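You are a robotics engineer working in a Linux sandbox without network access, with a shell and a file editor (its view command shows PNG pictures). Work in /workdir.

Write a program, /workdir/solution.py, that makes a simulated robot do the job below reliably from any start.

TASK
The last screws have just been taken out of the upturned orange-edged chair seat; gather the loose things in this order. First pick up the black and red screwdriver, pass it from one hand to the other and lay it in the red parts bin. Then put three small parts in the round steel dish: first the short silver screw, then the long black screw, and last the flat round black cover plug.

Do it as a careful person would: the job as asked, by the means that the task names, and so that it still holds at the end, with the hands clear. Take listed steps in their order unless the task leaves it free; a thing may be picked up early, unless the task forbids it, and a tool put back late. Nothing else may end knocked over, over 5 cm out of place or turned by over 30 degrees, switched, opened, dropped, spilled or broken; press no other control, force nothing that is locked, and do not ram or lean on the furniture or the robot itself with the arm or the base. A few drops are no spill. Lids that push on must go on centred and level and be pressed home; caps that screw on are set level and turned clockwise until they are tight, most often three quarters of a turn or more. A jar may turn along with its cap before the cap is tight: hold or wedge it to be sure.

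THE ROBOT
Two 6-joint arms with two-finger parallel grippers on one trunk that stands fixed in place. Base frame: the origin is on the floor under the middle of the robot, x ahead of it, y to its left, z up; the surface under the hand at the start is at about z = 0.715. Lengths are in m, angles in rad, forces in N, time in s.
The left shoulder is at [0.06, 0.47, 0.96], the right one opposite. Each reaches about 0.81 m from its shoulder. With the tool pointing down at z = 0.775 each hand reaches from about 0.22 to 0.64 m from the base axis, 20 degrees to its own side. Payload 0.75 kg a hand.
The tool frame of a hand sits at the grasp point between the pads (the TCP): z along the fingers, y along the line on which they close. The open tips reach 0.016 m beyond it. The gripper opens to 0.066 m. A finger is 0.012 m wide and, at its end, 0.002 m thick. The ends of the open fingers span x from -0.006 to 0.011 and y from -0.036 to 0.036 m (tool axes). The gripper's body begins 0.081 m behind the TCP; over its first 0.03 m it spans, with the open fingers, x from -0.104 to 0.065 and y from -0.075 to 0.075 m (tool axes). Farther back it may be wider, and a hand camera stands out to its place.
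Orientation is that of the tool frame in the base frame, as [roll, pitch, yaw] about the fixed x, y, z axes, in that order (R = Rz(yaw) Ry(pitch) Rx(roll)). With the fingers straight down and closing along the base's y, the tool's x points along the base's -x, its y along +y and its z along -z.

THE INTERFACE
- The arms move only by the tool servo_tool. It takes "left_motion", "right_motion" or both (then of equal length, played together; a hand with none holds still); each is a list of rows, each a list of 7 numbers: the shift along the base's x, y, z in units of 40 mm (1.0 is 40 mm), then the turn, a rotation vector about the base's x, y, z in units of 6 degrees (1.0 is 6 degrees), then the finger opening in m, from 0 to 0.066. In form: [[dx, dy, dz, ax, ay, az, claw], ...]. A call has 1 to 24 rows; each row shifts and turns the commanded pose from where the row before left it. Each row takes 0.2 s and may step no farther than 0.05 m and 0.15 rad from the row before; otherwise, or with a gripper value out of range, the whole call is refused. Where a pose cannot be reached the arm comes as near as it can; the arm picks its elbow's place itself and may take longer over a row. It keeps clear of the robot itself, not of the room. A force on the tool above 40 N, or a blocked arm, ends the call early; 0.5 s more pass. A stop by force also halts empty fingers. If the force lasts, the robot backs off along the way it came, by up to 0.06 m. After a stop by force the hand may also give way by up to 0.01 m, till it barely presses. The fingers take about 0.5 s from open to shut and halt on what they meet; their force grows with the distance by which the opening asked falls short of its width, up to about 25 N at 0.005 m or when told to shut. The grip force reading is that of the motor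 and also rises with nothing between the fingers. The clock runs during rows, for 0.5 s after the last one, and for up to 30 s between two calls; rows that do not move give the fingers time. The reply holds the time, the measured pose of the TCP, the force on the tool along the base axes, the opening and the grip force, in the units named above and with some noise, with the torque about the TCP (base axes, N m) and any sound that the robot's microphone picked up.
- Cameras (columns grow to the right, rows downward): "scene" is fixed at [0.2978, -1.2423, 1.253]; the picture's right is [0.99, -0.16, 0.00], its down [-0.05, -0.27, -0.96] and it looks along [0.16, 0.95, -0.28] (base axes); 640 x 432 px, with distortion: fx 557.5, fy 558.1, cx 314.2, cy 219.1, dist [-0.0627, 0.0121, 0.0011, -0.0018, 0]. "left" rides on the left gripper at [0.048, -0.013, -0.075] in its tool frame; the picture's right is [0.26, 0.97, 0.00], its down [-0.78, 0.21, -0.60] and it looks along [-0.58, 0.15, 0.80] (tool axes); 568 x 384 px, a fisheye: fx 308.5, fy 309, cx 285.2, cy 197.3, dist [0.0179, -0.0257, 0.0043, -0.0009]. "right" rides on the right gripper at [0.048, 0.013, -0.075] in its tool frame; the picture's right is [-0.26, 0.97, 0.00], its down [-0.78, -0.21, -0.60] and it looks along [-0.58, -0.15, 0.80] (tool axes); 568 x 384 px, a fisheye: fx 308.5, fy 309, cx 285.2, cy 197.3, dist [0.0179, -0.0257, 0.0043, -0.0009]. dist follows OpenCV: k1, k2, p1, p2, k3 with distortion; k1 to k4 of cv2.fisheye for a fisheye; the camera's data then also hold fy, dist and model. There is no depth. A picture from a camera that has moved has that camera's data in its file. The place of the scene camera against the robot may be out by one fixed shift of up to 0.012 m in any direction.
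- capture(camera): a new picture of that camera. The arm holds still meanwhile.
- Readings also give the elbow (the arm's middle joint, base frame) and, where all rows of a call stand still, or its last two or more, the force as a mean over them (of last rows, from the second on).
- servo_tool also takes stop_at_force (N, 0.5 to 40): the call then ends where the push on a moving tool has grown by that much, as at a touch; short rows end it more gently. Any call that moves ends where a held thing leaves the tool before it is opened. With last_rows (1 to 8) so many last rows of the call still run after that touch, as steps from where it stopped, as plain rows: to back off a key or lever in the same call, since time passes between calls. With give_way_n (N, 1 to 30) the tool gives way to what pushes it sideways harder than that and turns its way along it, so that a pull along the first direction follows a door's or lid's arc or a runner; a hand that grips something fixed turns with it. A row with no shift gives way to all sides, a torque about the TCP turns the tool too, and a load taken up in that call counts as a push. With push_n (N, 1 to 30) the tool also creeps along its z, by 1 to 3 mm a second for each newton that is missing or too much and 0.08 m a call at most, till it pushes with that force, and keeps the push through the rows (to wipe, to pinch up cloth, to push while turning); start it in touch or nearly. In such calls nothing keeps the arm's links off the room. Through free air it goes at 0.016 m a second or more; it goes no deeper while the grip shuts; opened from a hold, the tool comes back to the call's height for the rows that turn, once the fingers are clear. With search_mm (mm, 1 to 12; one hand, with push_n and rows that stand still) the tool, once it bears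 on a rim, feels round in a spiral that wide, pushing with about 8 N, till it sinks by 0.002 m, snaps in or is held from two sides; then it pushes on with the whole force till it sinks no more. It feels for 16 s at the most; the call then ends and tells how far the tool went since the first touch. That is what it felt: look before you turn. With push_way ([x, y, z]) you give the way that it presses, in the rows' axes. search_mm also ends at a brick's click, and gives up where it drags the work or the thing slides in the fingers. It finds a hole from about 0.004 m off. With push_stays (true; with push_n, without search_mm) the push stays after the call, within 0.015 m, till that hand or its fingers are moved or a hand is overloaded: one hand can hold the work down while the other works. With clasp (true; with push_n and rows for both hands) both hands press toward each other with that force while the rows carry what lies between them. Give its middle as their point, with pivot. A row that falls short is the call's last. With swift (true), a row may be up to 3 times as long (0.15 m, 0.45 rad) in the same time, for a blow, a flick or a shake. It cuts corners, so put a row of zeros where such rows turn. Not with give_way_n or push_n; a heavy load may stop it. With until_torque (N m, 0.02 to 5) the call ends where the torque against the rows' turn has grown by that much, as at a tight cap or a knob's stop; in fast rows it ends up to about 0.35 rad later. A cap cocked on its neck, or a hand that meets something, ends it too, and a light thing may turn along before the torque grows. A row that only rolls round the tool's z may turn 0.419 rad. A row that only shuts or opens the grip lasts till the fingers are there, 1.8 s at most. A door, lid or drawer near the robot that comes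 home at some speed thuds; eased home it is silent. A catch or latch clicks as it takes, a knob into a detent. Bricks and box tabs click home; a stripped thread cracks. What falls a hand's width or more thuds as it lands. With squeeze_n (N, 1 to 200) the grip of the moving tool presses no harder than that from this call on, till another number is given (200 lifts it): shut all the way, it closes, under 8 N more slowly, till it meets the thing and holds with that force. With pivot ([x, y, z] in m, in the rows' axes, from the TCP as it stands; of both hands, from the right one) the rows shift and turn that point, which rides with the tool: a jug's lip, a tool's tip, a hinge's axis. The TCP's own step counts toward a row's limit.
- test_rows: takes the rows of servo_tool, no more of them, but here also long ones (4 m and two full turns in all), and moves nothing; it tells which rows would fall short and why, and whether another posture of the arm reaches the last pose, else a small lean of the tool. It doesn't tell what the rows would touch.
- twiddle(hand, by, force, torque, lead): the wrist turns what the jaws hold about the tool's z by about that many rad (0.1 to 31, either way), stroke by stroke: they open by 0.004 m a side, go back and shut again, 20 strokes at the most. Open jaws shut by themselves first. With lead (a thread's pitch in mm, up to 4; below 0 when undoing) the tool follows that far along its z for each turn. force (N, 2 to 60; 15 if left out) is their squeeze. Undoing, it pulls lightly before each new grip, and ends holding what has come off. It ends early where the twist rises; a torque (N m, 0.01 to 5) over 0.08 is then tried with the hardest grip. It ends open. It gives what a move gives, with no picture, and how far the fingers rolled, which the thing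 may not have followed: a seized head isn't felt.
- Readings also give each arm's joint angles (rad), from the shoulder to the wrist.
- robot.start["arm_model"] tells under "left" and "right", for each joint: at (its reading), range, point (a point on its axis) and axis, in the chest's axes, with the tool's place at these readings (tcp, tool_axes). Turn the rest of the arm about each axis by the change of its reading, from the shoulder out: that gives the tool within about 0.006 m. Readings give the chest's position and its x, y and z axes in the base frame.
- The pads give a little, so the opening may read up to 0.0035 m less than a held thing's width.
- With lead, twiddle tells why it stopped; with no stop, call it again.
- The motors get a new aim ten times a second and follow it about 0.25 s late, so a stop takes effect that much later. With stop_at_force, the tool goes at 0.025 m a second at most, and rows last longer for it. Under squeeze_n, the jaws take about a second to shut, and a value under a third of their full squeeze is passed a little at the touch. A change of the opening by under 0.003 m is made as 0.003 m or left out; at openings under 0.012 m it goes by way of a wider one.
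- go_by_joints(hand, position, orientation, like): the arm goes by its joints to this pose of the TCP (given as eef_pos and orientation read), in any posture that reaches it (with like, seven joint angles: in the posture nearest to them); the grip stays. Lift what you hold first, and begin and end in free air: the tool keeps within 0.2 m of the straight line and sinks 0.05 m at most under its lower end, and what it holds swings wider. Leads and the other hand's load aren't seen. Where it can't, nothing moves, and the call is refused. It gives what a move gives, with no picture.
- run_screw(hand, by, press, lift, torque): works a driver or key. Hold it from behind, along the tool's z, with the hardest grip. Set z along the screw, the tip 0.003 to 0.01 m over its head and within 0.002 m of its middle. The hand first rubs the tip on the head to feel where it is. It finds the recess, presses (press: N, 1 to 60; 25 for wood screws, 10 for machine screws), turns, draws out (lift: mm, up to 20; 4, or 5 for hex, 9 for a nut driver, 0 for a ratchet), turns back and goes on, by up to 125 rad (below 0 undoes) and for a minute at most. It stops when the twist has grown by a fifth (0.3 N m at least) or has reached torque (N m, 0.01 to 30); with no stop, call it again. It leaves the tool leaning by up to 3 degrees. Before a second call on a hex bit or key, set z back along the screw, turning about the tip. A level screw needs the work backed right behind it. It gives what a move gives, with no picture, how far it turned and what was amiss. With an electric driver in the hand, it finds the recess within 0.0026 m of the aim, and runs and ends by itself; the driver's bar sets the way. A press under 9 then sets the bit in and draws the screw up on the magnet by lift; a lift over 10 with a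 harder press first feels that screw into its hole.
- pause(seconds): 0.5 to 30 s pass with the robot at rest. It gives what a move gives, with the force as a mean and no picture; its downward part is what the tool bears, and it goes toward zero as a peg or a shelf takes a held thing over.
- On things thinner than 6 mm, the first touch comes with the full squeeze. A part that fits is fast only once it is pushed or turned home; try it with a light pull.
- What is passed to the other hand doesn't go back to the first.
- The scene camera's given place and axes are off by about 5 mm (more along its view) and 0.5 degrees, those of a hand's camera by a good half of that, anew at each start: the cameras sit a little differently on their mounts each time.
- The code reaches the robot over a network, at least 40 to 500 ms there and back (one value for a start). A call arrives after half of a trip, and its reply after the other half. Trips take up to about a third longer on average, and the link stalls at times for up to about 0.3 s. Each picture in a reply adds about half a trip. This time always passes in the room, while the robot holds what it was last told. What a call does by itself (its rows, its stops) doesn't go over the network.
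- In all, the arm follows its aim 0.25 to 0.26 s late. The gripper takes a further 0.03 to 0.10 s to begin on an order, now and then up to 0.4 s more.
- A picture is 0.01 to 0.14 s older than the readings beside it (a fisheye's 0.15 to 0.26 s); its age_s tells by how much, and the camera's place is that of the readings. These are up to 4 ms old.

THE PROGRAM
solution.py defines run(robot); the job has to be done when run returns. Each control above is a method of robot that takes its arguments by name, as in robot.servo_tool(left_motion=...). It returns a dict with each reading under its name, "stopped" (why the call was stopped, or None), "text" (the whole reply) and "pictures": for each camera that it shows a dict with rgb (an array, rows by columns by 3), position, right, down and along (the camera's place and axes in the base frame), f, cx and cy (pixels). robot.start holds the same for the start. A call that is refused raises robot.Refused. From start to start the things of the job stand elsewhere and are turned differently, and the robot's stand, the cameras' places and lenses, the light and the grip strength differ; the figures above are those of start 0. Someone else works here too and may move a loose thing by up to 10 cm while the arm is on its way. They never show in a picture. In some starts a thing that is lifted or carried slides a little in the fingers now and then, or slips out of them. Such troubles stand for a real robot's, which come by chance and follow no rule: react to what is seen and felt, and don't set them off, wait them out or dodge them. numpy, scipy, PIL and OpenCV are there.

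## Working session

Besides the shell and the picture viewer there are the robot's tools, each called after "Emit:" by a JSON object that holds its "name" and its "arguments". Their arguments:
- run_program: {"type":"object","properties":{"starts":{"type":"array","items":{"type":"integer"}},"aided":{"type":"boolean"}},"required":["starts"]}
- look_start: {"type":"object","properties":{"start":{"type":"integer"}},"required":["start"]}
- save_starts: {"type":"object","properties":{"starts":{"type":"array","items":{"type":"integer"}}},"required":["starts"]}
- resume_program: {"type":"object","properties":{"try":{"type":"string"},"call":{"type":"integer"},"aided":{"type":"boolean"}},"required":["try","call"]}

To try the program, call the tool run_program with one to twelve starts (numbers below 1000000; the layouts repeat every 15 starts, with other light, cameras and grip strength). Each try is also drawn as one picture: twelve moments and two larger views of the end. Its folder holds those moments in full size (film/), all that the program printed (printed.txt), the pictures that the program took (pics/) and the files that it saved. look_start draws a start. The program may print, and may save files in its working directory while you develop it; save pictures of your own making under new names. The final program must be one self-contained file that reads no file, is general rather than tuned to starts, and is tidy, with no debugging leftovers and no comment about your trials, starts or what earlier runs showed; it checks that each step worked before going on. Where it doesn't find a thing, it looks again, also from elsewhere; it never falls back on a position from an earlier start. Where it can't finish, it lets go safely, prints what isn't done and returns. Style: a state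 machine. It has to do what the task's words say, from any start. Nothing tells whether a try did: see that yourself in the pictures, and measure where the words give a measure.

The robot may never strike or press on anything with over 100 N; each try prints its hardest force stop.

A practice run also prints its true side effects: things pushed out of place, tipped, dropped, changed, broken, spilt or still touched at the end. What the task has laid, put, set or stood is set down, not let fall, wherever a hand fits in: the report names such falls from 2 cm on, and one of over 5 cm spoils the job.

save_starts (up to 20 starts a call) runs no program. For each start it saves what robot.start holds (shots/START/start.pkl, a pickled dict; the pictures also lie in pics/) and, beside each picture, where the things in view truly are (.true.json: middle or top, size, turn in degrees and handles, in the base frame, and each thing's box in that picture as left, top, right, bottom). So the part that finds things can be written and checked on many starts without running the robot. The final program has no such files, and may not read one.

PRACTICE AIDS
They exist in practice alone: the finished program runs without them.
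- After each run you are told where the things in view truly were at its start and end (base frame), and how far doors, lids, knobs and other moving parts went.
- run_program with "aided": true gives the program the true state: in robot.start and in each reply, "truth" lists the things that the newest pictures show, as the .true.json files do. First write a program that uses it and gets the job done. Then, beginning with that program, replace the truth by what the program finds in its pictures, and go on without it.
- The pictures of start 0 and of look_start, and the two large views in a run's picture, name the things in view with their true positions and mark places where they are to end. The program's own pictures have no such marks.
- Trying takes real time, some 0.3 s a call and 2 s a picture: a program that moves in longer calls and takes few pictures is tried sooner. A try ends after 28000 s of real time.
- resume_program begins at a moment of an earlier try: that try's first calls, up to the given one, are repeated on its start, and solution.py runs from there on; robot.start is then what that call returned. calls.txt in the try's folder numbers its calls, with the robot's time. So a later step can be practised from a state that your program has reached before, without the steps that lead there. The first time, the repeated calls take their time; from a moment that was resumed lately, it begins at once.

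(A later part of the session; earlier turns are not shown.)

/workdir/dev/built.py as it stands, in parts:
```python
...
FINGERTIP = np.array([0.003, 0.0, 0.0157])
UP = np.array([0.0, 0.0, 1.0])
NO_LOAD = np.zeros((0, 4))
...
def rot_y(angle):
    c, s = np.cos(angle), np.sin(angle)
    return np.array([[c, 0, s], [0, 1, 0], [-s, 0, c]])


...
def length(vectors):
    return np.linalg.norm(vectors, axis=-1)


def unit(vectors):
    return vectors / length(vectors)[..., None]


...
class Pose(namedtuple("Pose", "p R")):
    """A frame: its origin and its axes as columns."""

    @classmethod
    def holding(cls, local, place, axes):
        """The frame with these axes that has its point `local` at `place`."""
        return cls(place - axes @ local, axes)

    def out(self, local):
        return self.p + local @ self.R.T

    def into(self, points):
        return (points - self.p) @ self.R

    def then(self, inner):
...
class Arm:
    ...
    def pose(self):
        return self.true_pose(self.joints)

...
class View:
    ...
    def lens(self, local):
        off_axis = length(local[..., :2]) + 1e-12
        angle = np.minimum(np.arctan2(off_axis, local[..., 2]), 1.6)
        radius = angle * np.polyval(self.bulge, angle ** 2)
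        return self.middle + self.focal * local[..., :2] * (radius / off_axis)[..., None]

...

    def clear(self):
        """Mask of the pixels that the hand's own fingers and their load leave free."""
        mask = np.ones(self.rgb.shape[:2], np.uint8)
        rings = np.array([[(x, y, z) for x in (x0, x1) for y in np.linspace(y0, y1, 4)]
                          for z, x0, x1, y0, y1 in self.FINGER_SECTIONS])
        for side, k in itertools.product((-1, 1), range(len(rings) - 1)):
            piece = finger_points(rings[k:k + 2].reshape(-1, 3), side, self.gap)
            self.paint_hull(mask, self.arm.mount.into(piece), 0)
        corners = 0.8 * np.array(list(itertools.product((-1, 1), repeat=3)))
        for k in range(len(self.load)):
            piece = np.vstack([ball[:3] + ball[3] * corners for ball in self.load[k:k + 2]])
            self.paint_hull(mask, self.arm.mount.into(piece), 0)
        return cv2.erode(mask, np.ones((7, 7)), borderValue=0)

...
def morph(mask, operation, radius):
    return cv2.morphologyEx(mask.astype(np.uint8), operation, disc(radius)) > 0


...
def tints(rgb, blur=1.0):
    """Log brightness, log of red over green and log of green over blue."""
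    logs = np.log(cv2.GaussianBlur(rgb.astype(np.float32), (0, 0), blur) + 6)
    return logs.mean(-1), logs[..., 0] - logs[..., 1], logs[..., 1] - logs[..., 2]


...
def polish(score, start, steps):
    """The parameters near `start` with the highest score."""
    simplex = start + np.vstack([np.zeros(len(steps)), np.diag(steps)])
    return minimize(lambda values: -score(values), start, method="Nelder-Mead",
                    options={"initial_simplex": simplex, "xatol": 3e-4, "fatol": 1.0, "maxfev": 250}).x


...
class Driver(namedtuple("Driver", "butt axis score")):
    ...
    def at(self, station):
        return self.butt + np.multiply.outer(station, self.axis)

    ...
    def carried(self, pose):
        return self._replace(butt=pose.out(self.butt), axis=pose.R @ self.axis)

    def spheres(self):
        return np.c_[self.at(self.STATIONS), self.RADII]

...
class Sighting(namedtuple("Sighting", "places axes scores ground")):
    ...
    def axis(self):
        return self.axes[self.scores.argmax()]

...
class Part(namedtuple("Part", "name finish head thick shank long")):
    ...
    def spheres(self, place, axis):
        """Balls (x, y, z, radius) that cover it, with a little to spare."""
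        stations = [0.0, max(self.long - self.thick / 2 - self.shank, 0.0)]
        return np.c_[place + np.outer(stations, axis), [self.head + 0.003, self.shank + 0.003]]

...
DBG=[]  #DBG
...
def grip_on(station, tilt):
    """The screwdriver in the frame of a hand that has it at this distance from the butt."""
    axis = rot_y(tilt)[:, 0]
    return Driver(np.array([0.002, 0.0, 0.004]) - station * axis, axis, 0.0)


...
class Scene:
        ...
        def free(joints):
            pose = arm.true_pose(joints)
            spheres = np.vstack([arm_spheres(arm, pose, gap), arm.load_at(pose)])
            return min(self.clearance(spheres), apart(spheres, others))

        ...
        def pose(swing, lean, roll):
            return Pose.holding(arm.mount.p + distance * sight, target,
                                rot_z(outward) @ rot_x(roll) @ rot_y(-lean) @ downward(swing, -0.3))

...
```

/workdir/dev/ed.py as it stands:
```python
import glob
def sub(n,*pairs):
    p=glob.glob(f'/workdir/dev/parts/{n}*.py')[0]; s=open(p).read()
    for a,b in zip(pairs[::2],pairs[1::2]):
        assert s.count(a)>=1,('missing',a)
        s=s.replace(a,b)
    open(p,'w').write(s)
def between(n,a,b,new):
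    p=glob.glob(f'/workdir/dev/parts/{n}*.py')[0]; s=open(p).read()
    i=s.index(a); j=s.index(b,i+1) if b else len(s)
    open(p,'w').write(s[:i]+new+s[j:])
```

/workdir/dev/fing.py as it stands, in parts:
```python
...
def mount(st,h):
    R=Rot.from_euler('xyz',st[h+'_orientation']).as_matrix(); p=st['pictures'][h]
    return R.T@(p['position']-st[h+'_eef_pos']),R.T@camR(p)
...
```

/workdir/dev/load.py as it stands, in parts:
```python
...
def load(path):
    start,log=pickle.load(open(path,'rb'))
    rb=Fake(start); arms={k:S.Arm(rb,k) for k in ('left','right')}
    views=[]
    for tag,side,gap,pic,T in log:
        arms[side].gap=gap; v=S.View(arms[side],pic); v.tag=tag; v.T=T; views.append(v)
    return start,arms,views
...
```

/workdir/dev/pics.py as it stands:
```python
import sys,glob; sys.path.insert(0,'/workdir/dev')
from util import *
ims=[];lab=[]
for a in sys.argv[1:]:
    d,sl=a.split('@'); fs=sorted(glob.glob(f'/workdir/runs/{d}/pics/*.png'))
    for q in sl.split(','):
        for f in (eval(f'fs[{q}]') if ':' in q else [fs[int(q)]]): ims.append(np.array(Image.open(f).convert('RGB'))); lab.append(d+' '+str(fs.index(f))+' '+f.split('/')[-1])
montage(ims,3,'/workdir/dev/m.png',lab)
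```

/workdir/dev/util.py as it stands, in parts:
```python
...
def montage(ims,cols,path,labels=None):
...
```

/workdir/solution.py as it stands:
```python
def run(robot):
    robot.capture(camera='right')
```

View /workdir/dev/m.png

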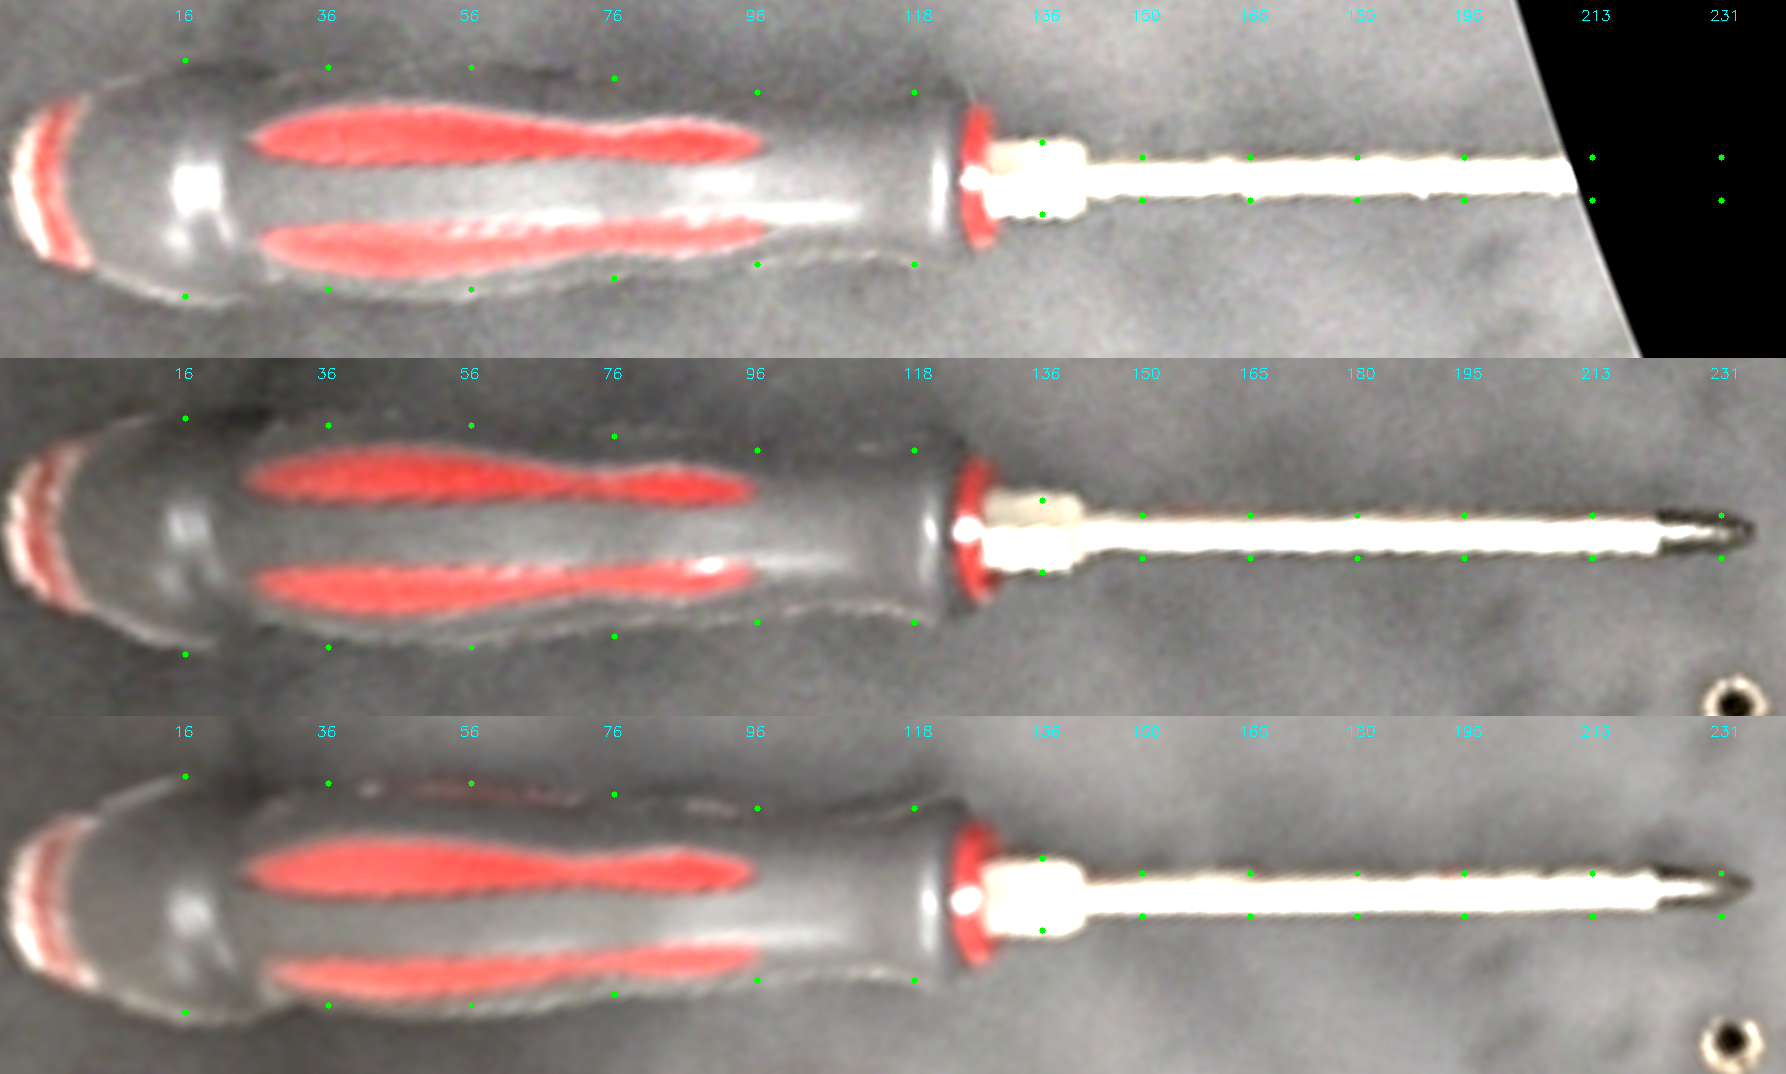

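Emit:
{"name": "resume_program", "arguments": {"try": "021_start27", "call": 55}}

```text
start 27: the program ran to its end; ended at 196 s after 1 calls; force stops 0; side effects: screwdriver is still touched; picture: runs/023_start27/film.png
truly, at the start (base frame, m): cross-head screwdriver middle [0.534, 0.268, 0.808], turned -172.0 degrees; parts bin middle [0.602, -0.271, 0.777], turned -171.0 degrees; short screw middle [0.368, 0.2, 0.802], turned -90.0 degrees; parts dish middle [0.39, -0.213, 0.727], turned -55.0 degrees; long screw middle [0.387, 0.08, 0.8], turned -90.0 degrees; cover plug middle [0.229, 0.05, 0.719], turned 177.0 degrees; front left wheel pair middle [0.35, 0.918, 0.964], turned to 0.0 degrees (shut 0.0, open 360.0); castor middle [0.373, 0.933, 0.965], turned -70.0 degrees; front right castor hole middle [0.587, 0.903, 0.981], turned to 0.0 degrees (shut 0.0, open 360.0); castor middle [0.293, 1.025, 0.965], turned -120.0 degrees; front right wheel pair middle [0.266, 1.032, 0.964], turned to 0.0 degrees (shut 0.0, open 360.0); washer middle [0.268, -0.25, 0.716], turned -90.0 degrees
truly, at the end (base frame, m): cross-head screwdriver middle [0.62, -0.314, 0.931], turned -98.0 degrees; parts bin middle [0.602, -0.271, 0.777], turned -171.0 degrees; short screw middle [0.368, 0.2, 0.802], turned -90.0 degrees; parts dish middle [0.39, -0.213, 0.727], turned -55.0 degrees; long screw middle [0.387, 0.08, 0.8], turned -90.0 degrees; cover plug middle [0.229, 0.05, 0.719], turned 177.0 degrees; front left armrest hole middle [0.326, 0.316, 0.787], slid to -0.0 (shut 0.0, open 0.0); tilt tension knob middle [0.647, -0.635, 0.764], turned to 0.0 degrees (shut 0.0, open 720.0); seat plate middle [0.595, -0.635, 0.746], turned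 -90.0 degrees; washer middle [0.268, -0.25, 0.716], turned -90.0 degrees; chair seat middle [0.552, 0.21, 0.763], turned -90.0 degrees; front right armrest hole middle [0.326, 0.104, 0.787], slid to -0.0 (shut 0.0, open 0.0)
truly, parts that move: front left wheel pair turns from 0 (shut) to 360 (open) degrees: 0 at the start, 0 to 0 on the way, 0 at the end; front right castor hole turns from 0 (shut) to 360 (open) degrees: 0 at the start, 0 to 0 on the way, 0 at the end; front right wheel pair turns from 0 (shut) to 360 (open) degrees: 0 at the start, 0 to 0 on the way, 0 at the end; front left armrest hole slides from 0 (shut) to 0 (open) mm: -0 at the start, -0 to -0 on the way, -0 at the end; tilt tension knob turns from 0 (shut) to 720 (open) degrees: 0 at the start, 0 to 0 on the way, 0 at the end; front right armrest hole slides from 0 (shut) to 0 (open) mm: -0 at the start, -0 to -0 on the way, -0 at the end
```

```bash
cd /workdir/dev; ls ../runs/023_start27/pics | tail -4; python pics.py 023_start27@-1
```

```text
074_scene.json
074_scene.png
075_right.json
075_right.png
```

View /workdir/dev/m.png

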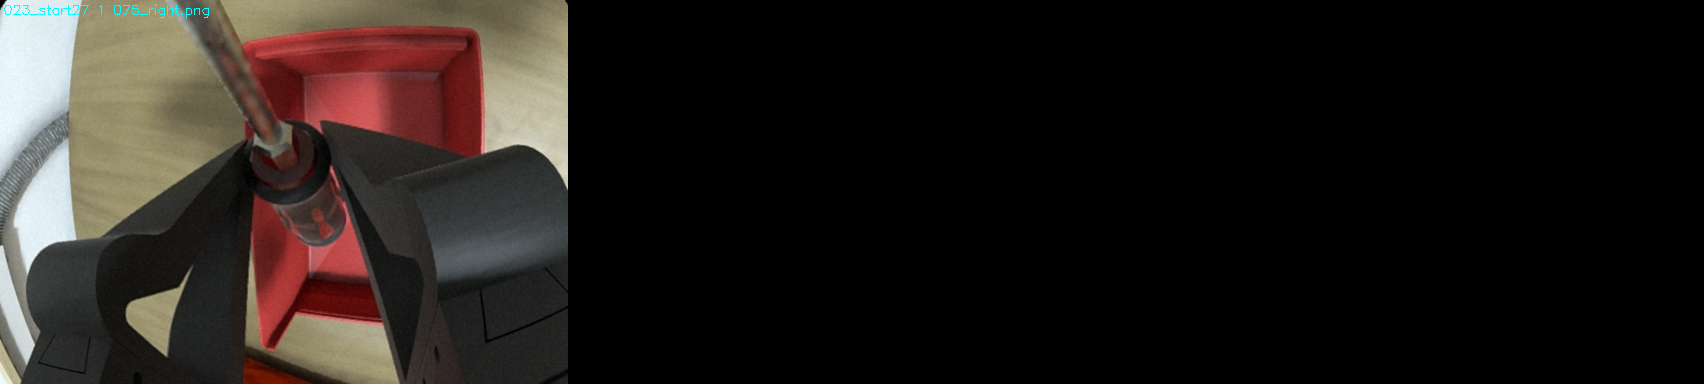

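```bash
cd /workdir/dev; export OMP_NUM_THREADS=1; python - <<'E'
from ed import *
sub('20','''    def clear(self):
        """Mask of the pixels that the hand's own fingers and their load leave free."""
''','''    def clear(self, of_load=True):
        """Mask of the pixels that the hand's own fingers and their load leave free."""
''','for k in range(len(self.load)):','for k in range(len(self.load) if of_load else 0):')
sub('40','''    @classmethod
    def sightings(cls, view, seat):
        found, evidence = [], cls.evidence(view)
''','''    def sagged(self, angle):
        """This pose in the hand after the heavy handle has swung down between the pads."""
        return self.carried(Pose.holding(PADS, PADS, rot_y(np.sign(self.axis[0]) * angle)))

    def sag_in(self, view):
        """By what angle the hand's own camera shows the black handle to have swung down from this pose."""
        light, red, yellow = tints(view.rgb)
        black = morph((red < 0.6) & (yellow < 0.2) & (light < np.log(140)), cv2.MORPH_CLOSE, 4)
        evidence = (black - 0.5) * view.clear(of_load=False)
        stations = np.linspace(self.STATIONS[0], self.NECK - 0.004, 24)

        def score(values):
            angle, askew, slide = values
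            local = view.arm.mount.into(self.sagged(angle).at(stations + slide) + np.outer(stations - self.NECK, [0, askew, 0]))
            radii = view.focal[0] * np.interp(stations, self.STATIONS, self.RADII) / length(local)
            mask = np.zeros(black.shape, np.uint8)
            for (column, row), radius in zip(16 * view.lens(local), 16 * radii):
                cv2.circle(mask, (int(column), int(row)), int(radius), 1, -1, shift=4)
            return evidence[mask > 0].sum() - 100 * abs(angle) - 2e4 * abs(slide)

        guess = max(itertools.product(np.arange(0, 1.2, 0.05), np.linspace(-0.09, 0.09, 7), [0.0]), key=score)
        DBG.append((evidence,polish(score, np.array(guess), (0.05, 0.02, 0.002)),[round(max(score((a,k,0)) for k in np.linspace(-.09,.09,7))) for a in np.arange(-0.2,1,0.1)]))  #DBG
        return max(polish(score, np.array(guess), (0.05, 0.02, 0.002))[0], 0.0)

    @classmethod
    def sightings(cls, view, seat):
        found, evidence = [], cls.evidence(view)
''')
sub('00','''UP = np.array''','''PADS = np.array([0.002, 0.0, 0.004])
UP = np.array''')
sub('50','Driver(np.array([0.002, 0.0, 0.004]) - station * axis, axis, 0.0)','Driver(PADS - station * axis, axis, 0.0)')
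E
cat > t35.py <<'E'
from load import *
from built import *
import copy
from PIL import Image
V=pickle.load(open('held.pkl','rb')); ims=[];lab=[]
v=copy.copy([v for r,v in V if r=='021_start27'][0]); v.rgb=np.array(Image.open('/workdir/runs/023_start27/pics/075_right.png').convert('RGB')); V.append(('over',v))
for run,v in V:
    ax=unit(v.load[-1,:3]-v.load[0,:3]); d=Driver(v.load[0,:3]-0.016*ax,ax,0); t=time.time()
    a=d.sag_in(v); e,p,sc=DBG[-1]; b=d.sagged(-0.35).sag_in(v)-0.35
    print(run,'tilt %.2f'%np.arctan2(-ax[2],ax[0]),p.round(3),round(b,2),np.array(sc)-max(sc))
    im=v.rgb.copy(); im[e>0]+=np.uint8([0,0,80])
    for b in d.sagged(a).spheres()[[0,3,5,-1]]:
        l=v.arm.mount.into(b[:3]); cv2.circle(im,tuple(v.lens(l).astype(int)),int(b[3]/length(l)*308),(0,255,0),1)
    ims.append(cv2.resize(im[:,130:440],None,fx=0.7,fy=0.7,interpolation=cv2.INTER_AREA)); lab.append(run)
montage(ims,9,'m.png',lab)
E
python t35.py
```

```text
017_start1 tilt 0.13 [-0.029  0.043  0.005] -0.03 [ -630  -143     0  -598 -1170 -1682 -2236 -2772 -3270 -3724 -4094 -4280]
017_start2 tilt 0.49 [0.03  0.021 0.   ] 0.03 [ -784  -412     0  -208  -722 -1232 -1644 -1864 -1994 -2222 -2452 -2708]
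017_start3 tilt 0.01 [-0.07   0.022  0.003] -0.07 [  -15     0  -117  -815 -1444 -2065 -2682 -3259 -3813 -4358 -4858 -5275]
018_start0 tilt -0.07 [-0.025 -0.014  0.004] -0.35 [    0   -84  -125  -833 -1550 -2053 -2717 -3347 -3957 -4547 -5105 -5625]
018_start4 tilt 0.02 [-0.098 -0.013  0.005] -0.11 [ -105     0  -341  -981 -1619 -2210 -2800 -3365 -3903 -4424 -4917 -5329]
018_start5 tilt 2.54 [-0.257 -0.053 -0.   ] -0.29 [    0   -62  -135  -251  -386  -524  -679  -877 -1114 -1535 -2047 -2442]
018_start6 tilt 0.70 [-0.038 -0.015  0.   ] -0.35 [ -187   -11     0  -418  -914 -1246 -1388 -1590 -1962 -2385 -2850 -3356]
018_start7 tilt 0.09 [-0.453 -0.024  0.003] -0.35 [    0  -202  -773 -1492 -2174 -2833 -3457 -4060 -4648 -5193 -5676 -5970]
018_start8 tilt 0.09 [-0.013  0.015  0.003] -0.01 [ -734  -271     0  -572 -1157 -1722 -2318 -2881 -3424 -3934 -4350 -4568]
019_start10 tilt 0.04 [-0.077  0.014  0.004] -0.08 [ -223     0  -173  -827 -1394 -2004 -2588 -3151 -3692 -4208 -4685 -5038]
019_start11 tilt 0.17 [-0.004  0.028  0.002] -0.0 [-1273  -606     0  -588 -1144 -1714 -2284 -2830 -3354 -3838 -4151 -4290]
019_start12 tilt 0.28 [ 0.08  -0.001 -0.009] 0.08 [-1240  -720  -184     0  -564 -1079 -1648 -2166 -2665 -2925 -3058 -3196]
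019_start12 tilt 0.28 [ 0.283 -0.042  0.   ] 0.28 [-2353 -2070 -1380  -768  -192     0  -424  -884 -1328 -1577 -1670 -1709]
019_start13 tilt 0.70 [0.047 0.012 0.008] 0.05 [ -822  -330     0   -44  -389  -508  -503  -672  -984 -1362 -1762 -2183]
019_start14 tilt 3.06 [-0.074  0.012  0.002] -0.08 [ -194     0  -166  -398  -626  -782  -819  -904  -994 -1092 -1219 -1350]
019_start20 tilt 2.52 [-0.133 -0.026  0.004] -0.21 [    0   -75  -157  -283  -393  -457  -503  -649  -911 -1275 -1661 -1969]
019_start21 tilt 2.45 [-0.071 -0.081  0.004] -0.12 [ -120     0   -48  -112  -195  -282  -401  -548  -844 -1315 -1671 -1978]
019_start21 tilt 2.45 [-0.072 -0.054  0.005] -0.11 [    0    -2   -62  -130  -208  -302  -416  -540  -840 -1266 -1608 -1884]
019_start21 tilt 2.45 [-0.036 -0.026  0.005] -0.04 [    0   -12   -12   -78  -159  -232  -313  -376  -645  -954 -1290 -1554]
019_start21 tilt 2.45 [ 0.004 -0.021  0.007] 0.03 [    0   -38     0   -70  -143  -236  -299  -358  -606  -944 -1294 -1568]
019_start9 tilt 0.17 [0.028 0.076 0.004] 0.03 [-1111  -461     0  -192  -803 -1427 -2023 -2589 -3115 -3595 -3849 -3920]
021_start11 tilt 0.16 [-0.021  0.021  0.003] -0.02 [-1131  -490     0  -611 -1193 -1762 -2342 -2888 -3417 -3893 -4186 -4292]
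021_start25 tilt 0.05 [-0.102  0.013  0.002] -0.11 [ -139     0  -419 -1023 -1635 -2196 -2765 -3341 -3879 -4378 -4811 -5133]
021_start27 tilt 0.23 [0.426 0.004 0.006] 0.43 [-3423 -2684 -1991 -1368  -786  -354     0  -196  -692 -1075 -1246 -1258]
021_start36 tilt 2.45 [-0.416 -0.086 -0.   ] -0.35 [    0  -102  -222  -384  -528  -678  -849 -1092 -1432 -1902 -2267 -2597]
over tilt 0.23 [0.444 0.004 0.007] 0.44 [-3379 -2641 -1963 -1348  -788  -330     0   -24  -414  -789  -928  -888]
```

View /workdir/dev/m.png

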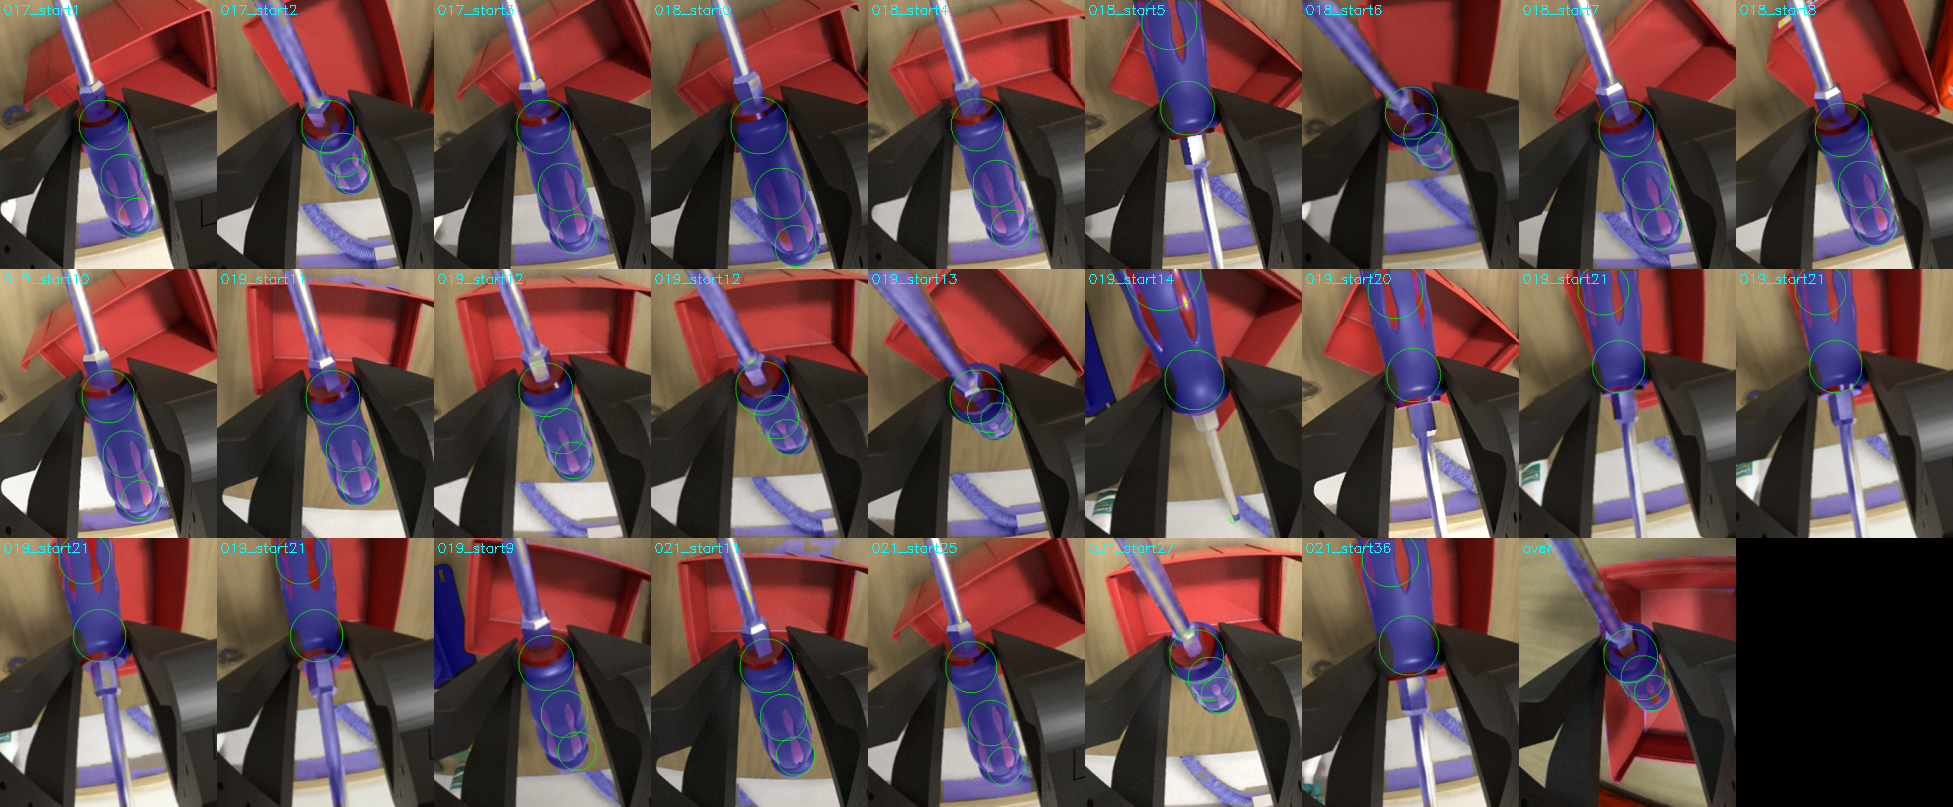

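```bash
cd /workdir/dev; ls; wc -l parts/*; cat mk.py; cat lg.sh
```

```text
ba0.py
built.py
cal_1.pkl
cal_12.pkl
cal_3.pkl
cal_5.pkl
cal_6.pkl
cal_9.pkl
calls.py
collect.py
dbg.py
e1.py
e2.py
e3.py
e4.py
e5.py
e6.py
e7.py
e8.py
ed.py
fing.py
forces.py
gaps.py
gb_co.pkl
gb_lo.pkl
gb_sh.pkl
held.pkl
kin.py
lg.sh
load.py
m.png
m_left0.png
m_left1.png
m_right0.png
m_right1.png
m_scene0.png
m_scene1.png
mk.py
o1.txt
o2.txt
parts
parts_bak15
parts_bak20
pics.py
t1.py
t10.py
t11.py
t12.py
t13.py
t14.py
t15.py
t16.py
t17.py
t18.py
t19.py
t2.py
t20.py
t21.py
t22.py
t23.py
t24.py
t25.py
t26.py
t27.py
t28.py
t29.py
t3.py
t30.py
t31.py
t32.py
t33.py
t34.py
t35.py
t4.py
t5.py
t6.py
t7.py
t8.py
t9.py
true_005_start14.pkl
true_005_start9.pkl
truth.py
util.py
x1.py
x2.py
x3.py
x4.py
x5.py
z.png
  115 parts/00_head.py
  186 parts/10_arm.py
  162 parts/20_view.py
   38 parts/25_seat.py
  143 parts/30_calib.py
  403 parts/40_things.py
  306 parts/50_plan.py
  430 parts/60_job.py
 1783 total
import glob,sys,re
src=''.join(open(f).read() for f in sorted(glob.glob('/workdir/dev/parts/*.py')))
if sys.argv[1]=='final':
    src=''.join(l for l in src.splitlines(True) if '#DBG' not in l)
else:
    src+=open('/workdir/dev/dbg.py').read()+'SNAPS=%s\n'%(sys.argv[1]=='snap')
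    for f in sys.argv[2:]: src+=open(f).read()
compile(src,'s','exec'); open('/workdir/solution.py','w').write(src)
#!/bin/bash
# lg.sh run from-pattern
sed 's/Scene.//; s/.<locals>.cost//; s/.<locals>.<lambda>//; s/array//g; s/np.float[0-9]*//g; s/  */ /g' /workdir/runs/$1/log.txt | sed -n "/${2:-STATE}/,\$p" | grep -v "${3:-lookout}" | cut -c1-220
```

```bash
cd /workdir/dev; cat parts/00_head.py parts/10_arm.py
```

```text
"""Clears the upturned chair seat.

The screwdriver goes from the left hand to the right one and into the red bin; then the short
screw, the long screw and the cover plug go into the steel dish. Everything is found with the
hand cameras, which are calibrated on the way against the fingers and against each other.
Lengths are in m, angles in rad, places in the base frame.
"""
import itertools
from collections import Counter, namedtuple
from contextlib import suppress

import cv2
import numpy as np
from scipy.ndimage import map_coordinates
from scipy.optimize import differential_evolution, least_squares, minimize
from scipy.sparse import csr_matrix
from scipy.spatial.distance import cdist
from scipy.spatial.transform import Rotation

TABLE_Z = 0.715
SEAT_Z = TABLE_Z + 0.080
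OPEN = 0.066
FINGERTIP = np.array([0.003, 0.0, 0.0157])
PADS = np.array([0.002, 0.0, 0.004])
UP = np.array([0.0, 0.0, 1.0])
NO_LOAD = np.zeros((0, 4))
LOG=lambda *a: print(*a)  #DBG


class Trouble(Exception):
    """A step did not work out."""


# ---------------------------------------------------------------- geometry

def rot_x(angle):
    c, s = np.cos(angle), np.sin(angle)
    return np.array([[1, 0, 0], [0, c, -s], [0, s, c]])


def rot_y(angle):
    c, s = np.cos(angle), np.sin(angle)
    return np.array([[c, 0, s], [0, 1, 0], [-s, 0, c]])


def rot_z(angle):
    c, s = np.cos(angle), np.sin(angle)
    return np.array([[c, -s, 0], [s, c, 0], [0, 0, 1]])


def turn(vector):
    return cv2.Rodrigues(np.asarray(vector, float))[0]


def length(vectors):
    return np.linalg.norm(vectors, axis=-1)


def unit(vectors):
    return vectors / length(vectors)[..., None]


def bearing(vector):
    return np.arctan2(vector[1], vector[0])


def wrap(angle):
    return (angle + np.pi) % (2 * np.pi) - np.pi


def at_height(xy, z):
    xy = np.asarray(xy, float)[..., :2]
    return np.concatenate([xy, np.full(xy.shape[:-1] + (1,), z)], axis=-1)


def downward(heading, lean):
    """Tool axes with the fingers closing level and leaning from straight down toward heading."""
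    return rot_z(heading) @ rot_y(np.pi - lean)


class Pose(namedtuple("Pose", "p R")):
    """A frame: its origin and its axes as columns."""

    @classmethod
    def holding(cls, local, place, axes):
        """The frame with these axes that has its point `local` at `place`."""
        return cls(place - axes @ local, axes)

    def out(self, local):
        return self.p + local @ self.R.T

    def into(self, points):
        return (points - self.p) @ self.R

    def then(self, inner):
        return Pose(self.out(inner.p), self.R @ inner.R)

    def inverse(self):
        return Pose(-self.p @ self.R, self.R.T)

    def shifted(self, shift):
        return Pose(self.p + shift, self.R)

    def nudged(self, step):
        return Pose(self.p + step[:3], turn(step[3:]) @ self.R)

    def step_to(self, other):
        return np.r_[other.p - self.p, Rotation.from_matrix(other.R @ self.R.T).as_rotvec()]

    def toward(self, other, share):
        return self.nudged(share * self.step_to(other))


def backed(pose, distance):
    return pose.shifted(-distance * pose.R[:, 2])


# ---------------------------------------------------------------- arms

def stated_pose(picture):
    axes = np.array([picture["right"], picture["down"], picture["along"]]).T
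    return Pose(np.array(picture["position"]), Rotation.from_matrix(axes).as_matrix())


class Arm:
    """One arm: its kinematics, what is known of their errors, and moves that allow for friction."""

    # Joint zeros (6), place of the shoulder (3), scale of the links (1), turn of the camera (3).
    ERROR_SPREAD = np.r_[0.008, 0.008, 0.01, 0.04, 0.04, 0.05, [0.0025] * 3, 0.006, [0.004] * 3]
    # How straight the elbow and the wrist may get, and how far plans keep from each joint's two ends.
    STRAIGHTEST = 0.45, 0.05
    SPARE = np.array([(0.08, 0.08, 0.25, 0.08, 0.15, 0.08), (0.08, 0.02, 0.08, 0.08, 0.08, 0.08)])

    def __init__(self, robot, side):
        self.robot, self.side = robot, side
        model = robot.start["arm_model"][side]
        _, shoulder, _, elbow, _, wrist, _ = np.array(model["point"])
        self.mirror = np.sign(model["axis"][0][2])
        self.shoulder = shoulder + robot.start["chest position"]
        self.upper, self.fore = length(elbow - shoulder), length(wrist - elbow)
        self.hand = length(model["tcp"] - wrist)
        self.crook = np.arccos((elbow - shoulder)[2] / self.upper) - model["at"][1]
        self.lowest, self.highest = (np.delete(model["range"], 2, axis=0) + [0.02, -0.02]).T
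        self.lowest[2], self.lowest[4] = self.STRAIGHTEST
        self.error = np.zeros(len(self.ERROR_SPREAD))
        self.read(robot.start)
        self.stated_mount = self.reading.inverse().then(stated_pose(robot.start["pictures"][side]))
        self.mount, self.gains = self.stated_mount, np.ones(3)
        self.command, self.opening, self.load = self.reading, OPEN, NO_LOAD
        self.lag, self.bias, self.halted = np.zeros(6), np.zeros(6), False
        self.berth = 0.009

    def read(self, reply):
        axes = Rotation.from_euler("xyz", reply[self.side + "_orientation"]).as_matrix()
        self.reading = Pose(np.array(reply[self.side + "_eef_pos"]), axes)
        self.joints = self.inverse(self.reading)
        self.gap = reply[self.side + "_finger_gap"]

    def elbow_and_wrist(self, q, scale=1.0):
        waist = rot_z(self.mirror * q[0])
        elbow = self.shoulder + scale * self.upper * waist @ rot_y(q[1] + self.crook)[:, 2]
        return elbow, elbow + scale * self.fore * waist @ rot_y(q[1] + q[2])[:, 2]

    def forward(self, q, scale=1.0):
        axes = (rot_z(self.mirror * q[0]) @ rot_y(q[1] + q[2]) @ rot_z(self.mirror * q[3])
                @ rot_y(q[4]) @ rot_z(self.mirror * q[5]))
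        return Pose(self.elbow_and_wrist(q, scale)[1] + self.hand * axes[:, 2], axes)

    def inverse(self, pose, scale=1.0):
        wrist = (pose.p - self.hand * pose.R[:, 2] - self.shoulder) / scale
        cosine = (wrist @ wrist - self.upper ** 2 - self.fore ** 2) / (2 * self.upper * self.fore)
        bend = np.arccos(np.clip(cosine, -1, 1))
        pitch = (np.arctan2(length(wrist[:2]), wrist[2])
                 - np.arctan2(self.fore * np.sin(bend), self.upper + self.fore * np.cos(bend)))
        rest = (rot_z(bearing(wrist)) @ rot_y(pitch + bend)).T @ pose.R
        return np.array([self.mirror * bearing(wrist), pitch - self.crook, bend + self.crook,
                         self.mirror * bearing(rest[:, 2]), np.arccos(np.clip(rest[2, 2], -1, 1)),
                         self.mirror * np.arctan2(rest[2, 1], -rest[2, 0])])

    def true_pose(self, joints, error=None):
        """Where the tool really is at these joint readings."""
        error = self.error if error is None else error
        return self.forward(joints + error[:6], 1 + error[9]).shifted(error[6:9])

    def joints_for(self, pose):
        return self.inverse(pose.shifted(-self.error[6:9]), 1 + self.error[9]) - self.error[:6]

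    def room(self, pose):
        """How far the nearest joint is from its end at this pose; below zero it is out of reach."""
        q = self.joints_for(pose)
        beyond = length(pose.p - self.hand * pose.R[:, 2] - self.shoulder) - self.upper - self.fore
        return ([q - self.lowest, self.highest - q] - self.SPARE).min() - 10 * max(beyond, 0.0)

    @property
    def pose(self):
        return self.true_pose(self.joints)

    def load_at(self, pose):
        """Balls (x, y, z, radius) that cover what the hand holds."""
        return np.column_stack([pose.out(self.load[:, :3]), self.load[:, 3]])

    def bearing_to(self, place):
        return bearing(place[:2] - self.shoulder[:2])

    def lag_after(self, lag, step, q):
        """How far friction leaves each joint from its command after a step toward q."""
        reach = length((self.elbow_and_wrist(q)[1] + self.forward(q).p)[:2] / 2 - self.shoulder[:2])
        ahead = np.array([-0.0015, 0.0, -0.004, 0.0, -0.002, 0.0])
        back = np.array([0.0015, max(0.085 * reach - 0.014, 0.0), 0.004, 0.0, 0.002, 0.0])
        return np.where(np.abs(step) < 0.0008, lag, np.where(step > 0, ahead, back))

    def follow(self, path, opening=None):
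        """Runs through these joint readings, slowly where the elbow is so straight that friction reads as a push."""
        if opening is not None:
            self.opening = opening
        commands, before = [], self.joints
        for goal in path:
            count = int(abs(goal[2] - before[2]) / max(0.2 * (min(goal[2], before[2]) - 0.5), 0.018)) + 1
            for q in np.linspace(before, goal, count + 1)[1:]:
                self.lag, before = self.lag_after(self.lag, q - before, q), q
                aim = self.inverse(self.forward(q - self.lag).nudged(-self.bias))
                commands.append(self.forward(np.clip(aim, self.lowest, self.highest)))
        self.send([(pose, self.opening) for pose in commands + commands[-1:] * 3])

    def send(self, steps):
        """Plays commanded poses and openings; raises Trouble if the robot ends a call early."""
        for first in range(0, len(steps), 24):
            rows = []
            for pose, opening in steps[first:first + 24]:
                step = self.command.step_to(pose)
                step /= max(1, length(step[:3]) / 0.049, length(step[3:]) / 0.148)
                rows.append([*(step[:3] / 0.04), *(np.degrees(step[3:]) / 6), float(opening)])
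                self.command = self.command.nudged(step)
            reply = self.robot.servo_tool(**{self.side + "_motion": rows})
            self.read(reply)
            hindrance = reply["stopped"]
            if "robot's body" in reply["text"]:
                hindrance, self.berth = "too near the robot's body", self.berth + 0.004
            self.halted = bool(hindrance) or length(self.reading.p - self.command.p) > 0.06
            if self.halted:
                self.command, self.lag, self.bias = self.reading, np.zeros(6), np.zeros(6)
                raise Trouble(f"the {self.side} arm stopped short ({hindrance or 'no reason given'})")
            if len(self.load) and self.gap < 0.001:
                raise Trouble(f"the {self.side} hand has lost what it held")

    def learn_bias(self):
        """Notes how the arm, at rest in free air, stands off its command."""
        self.bias = self.command.step_to(self.forward(self.joints - self.lag))

    def swing_path(self, start, end, pace=1.0):
        a, b = self.forward(start), self.forward(end)
        count = max(length(b.p - a.p) / 0.025, np.abs(end - start).max() / 0.09,
                    Rotation.from_matrix(b.R @ a.R.T).magnitude() / 0.1)
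        return list(np.linspace(start, end, int(np.ceil(count / pace)) + 1)[1:])

    def line(self, pose, opening=None, step=0.012, free=True):
        """Moves straight to a pose; free is False where the move may end in a touch."""
        start = self.pose
        way = start.step_to(pose)
        count = int(max(length(way[:3]) / step, length(way[3:]) / 0.08)) + 1
        self.follow([self.joints_for(start.nudged(way * (k + 1) / count)) for k in range(count)], opening)
        if free:
            self.learn_bias()

    def settle(self, pose, within=0.0015, opening=None, step=0.012):
        """Moves straight to a pose and corrects until the readings agree with it."""
        for _ in range(4):
            self.line(pose, opening, step)
            if length(self.pose.p - pose.p) < within:
                return

    def approach(self, pose, opening=None):
        """Closes in on a pose along the fingers, in ever shorter moves that each correct the last."""
        for distance, step in ((0.03, 0.012), (0.01, 0.006), (0.0, 0.004)):
            self.line(pose.shifted(-distance * pose.R[:, 2]), opening, step)
            LOG('approach',distance,((self.pose.p-pose.shifted(-distance * pose.R[:, 2]).p)*1000).round(1))  #DBG
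        for _ in range(3):
            if length((self.pose.p - pose.p) / [0.0022, 0.0022, 0.0013]) > 1:
                self.line(pose)
                LOG('approach +',((self.pose.p-pose.p)*1000).round(1))  #DBG
        self.insist_on(pose, 0.007)

    def insist_on(self, pose, within):
        miss = length(self.pose.p - pose.p)
        if miss > within:
            self.line(backed(self.pose, 0.03))
            raise Trouble(f"the {self.side} hand stays {1000 * miss:.0f} mm off its aim")

    def withdraw(self):
        """Raises the arm and then bends it, in turn, so that the friction of the two joints does not add up."""
        shoulder, elbow = np.eye(6)[1:3]
        raised = self.joints - 0.22 * shoulder
        bent = raised + 0.03 * shoulder + max(0.85 - raised[2], 0.0) * elbow
        self.follow(self.swing_path(self.joints, raised, 0.5) + self.swing_path(raised, bent, 0.5))

    def set_fingers(self, opening, step=0.02):
        """Opens or shuts the fingers, by at most `step` a row, with the arm at rest."""
        count = int(abs(opening - self.gap) / step) + 1
        openings = list(np.linspace(min(max(self.gap, 0.0), OPEN), opening, count + 1)[1:])
        self.opening = opening
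        self.send([(self.command, value) for value in openings + [opening] * 3])
```

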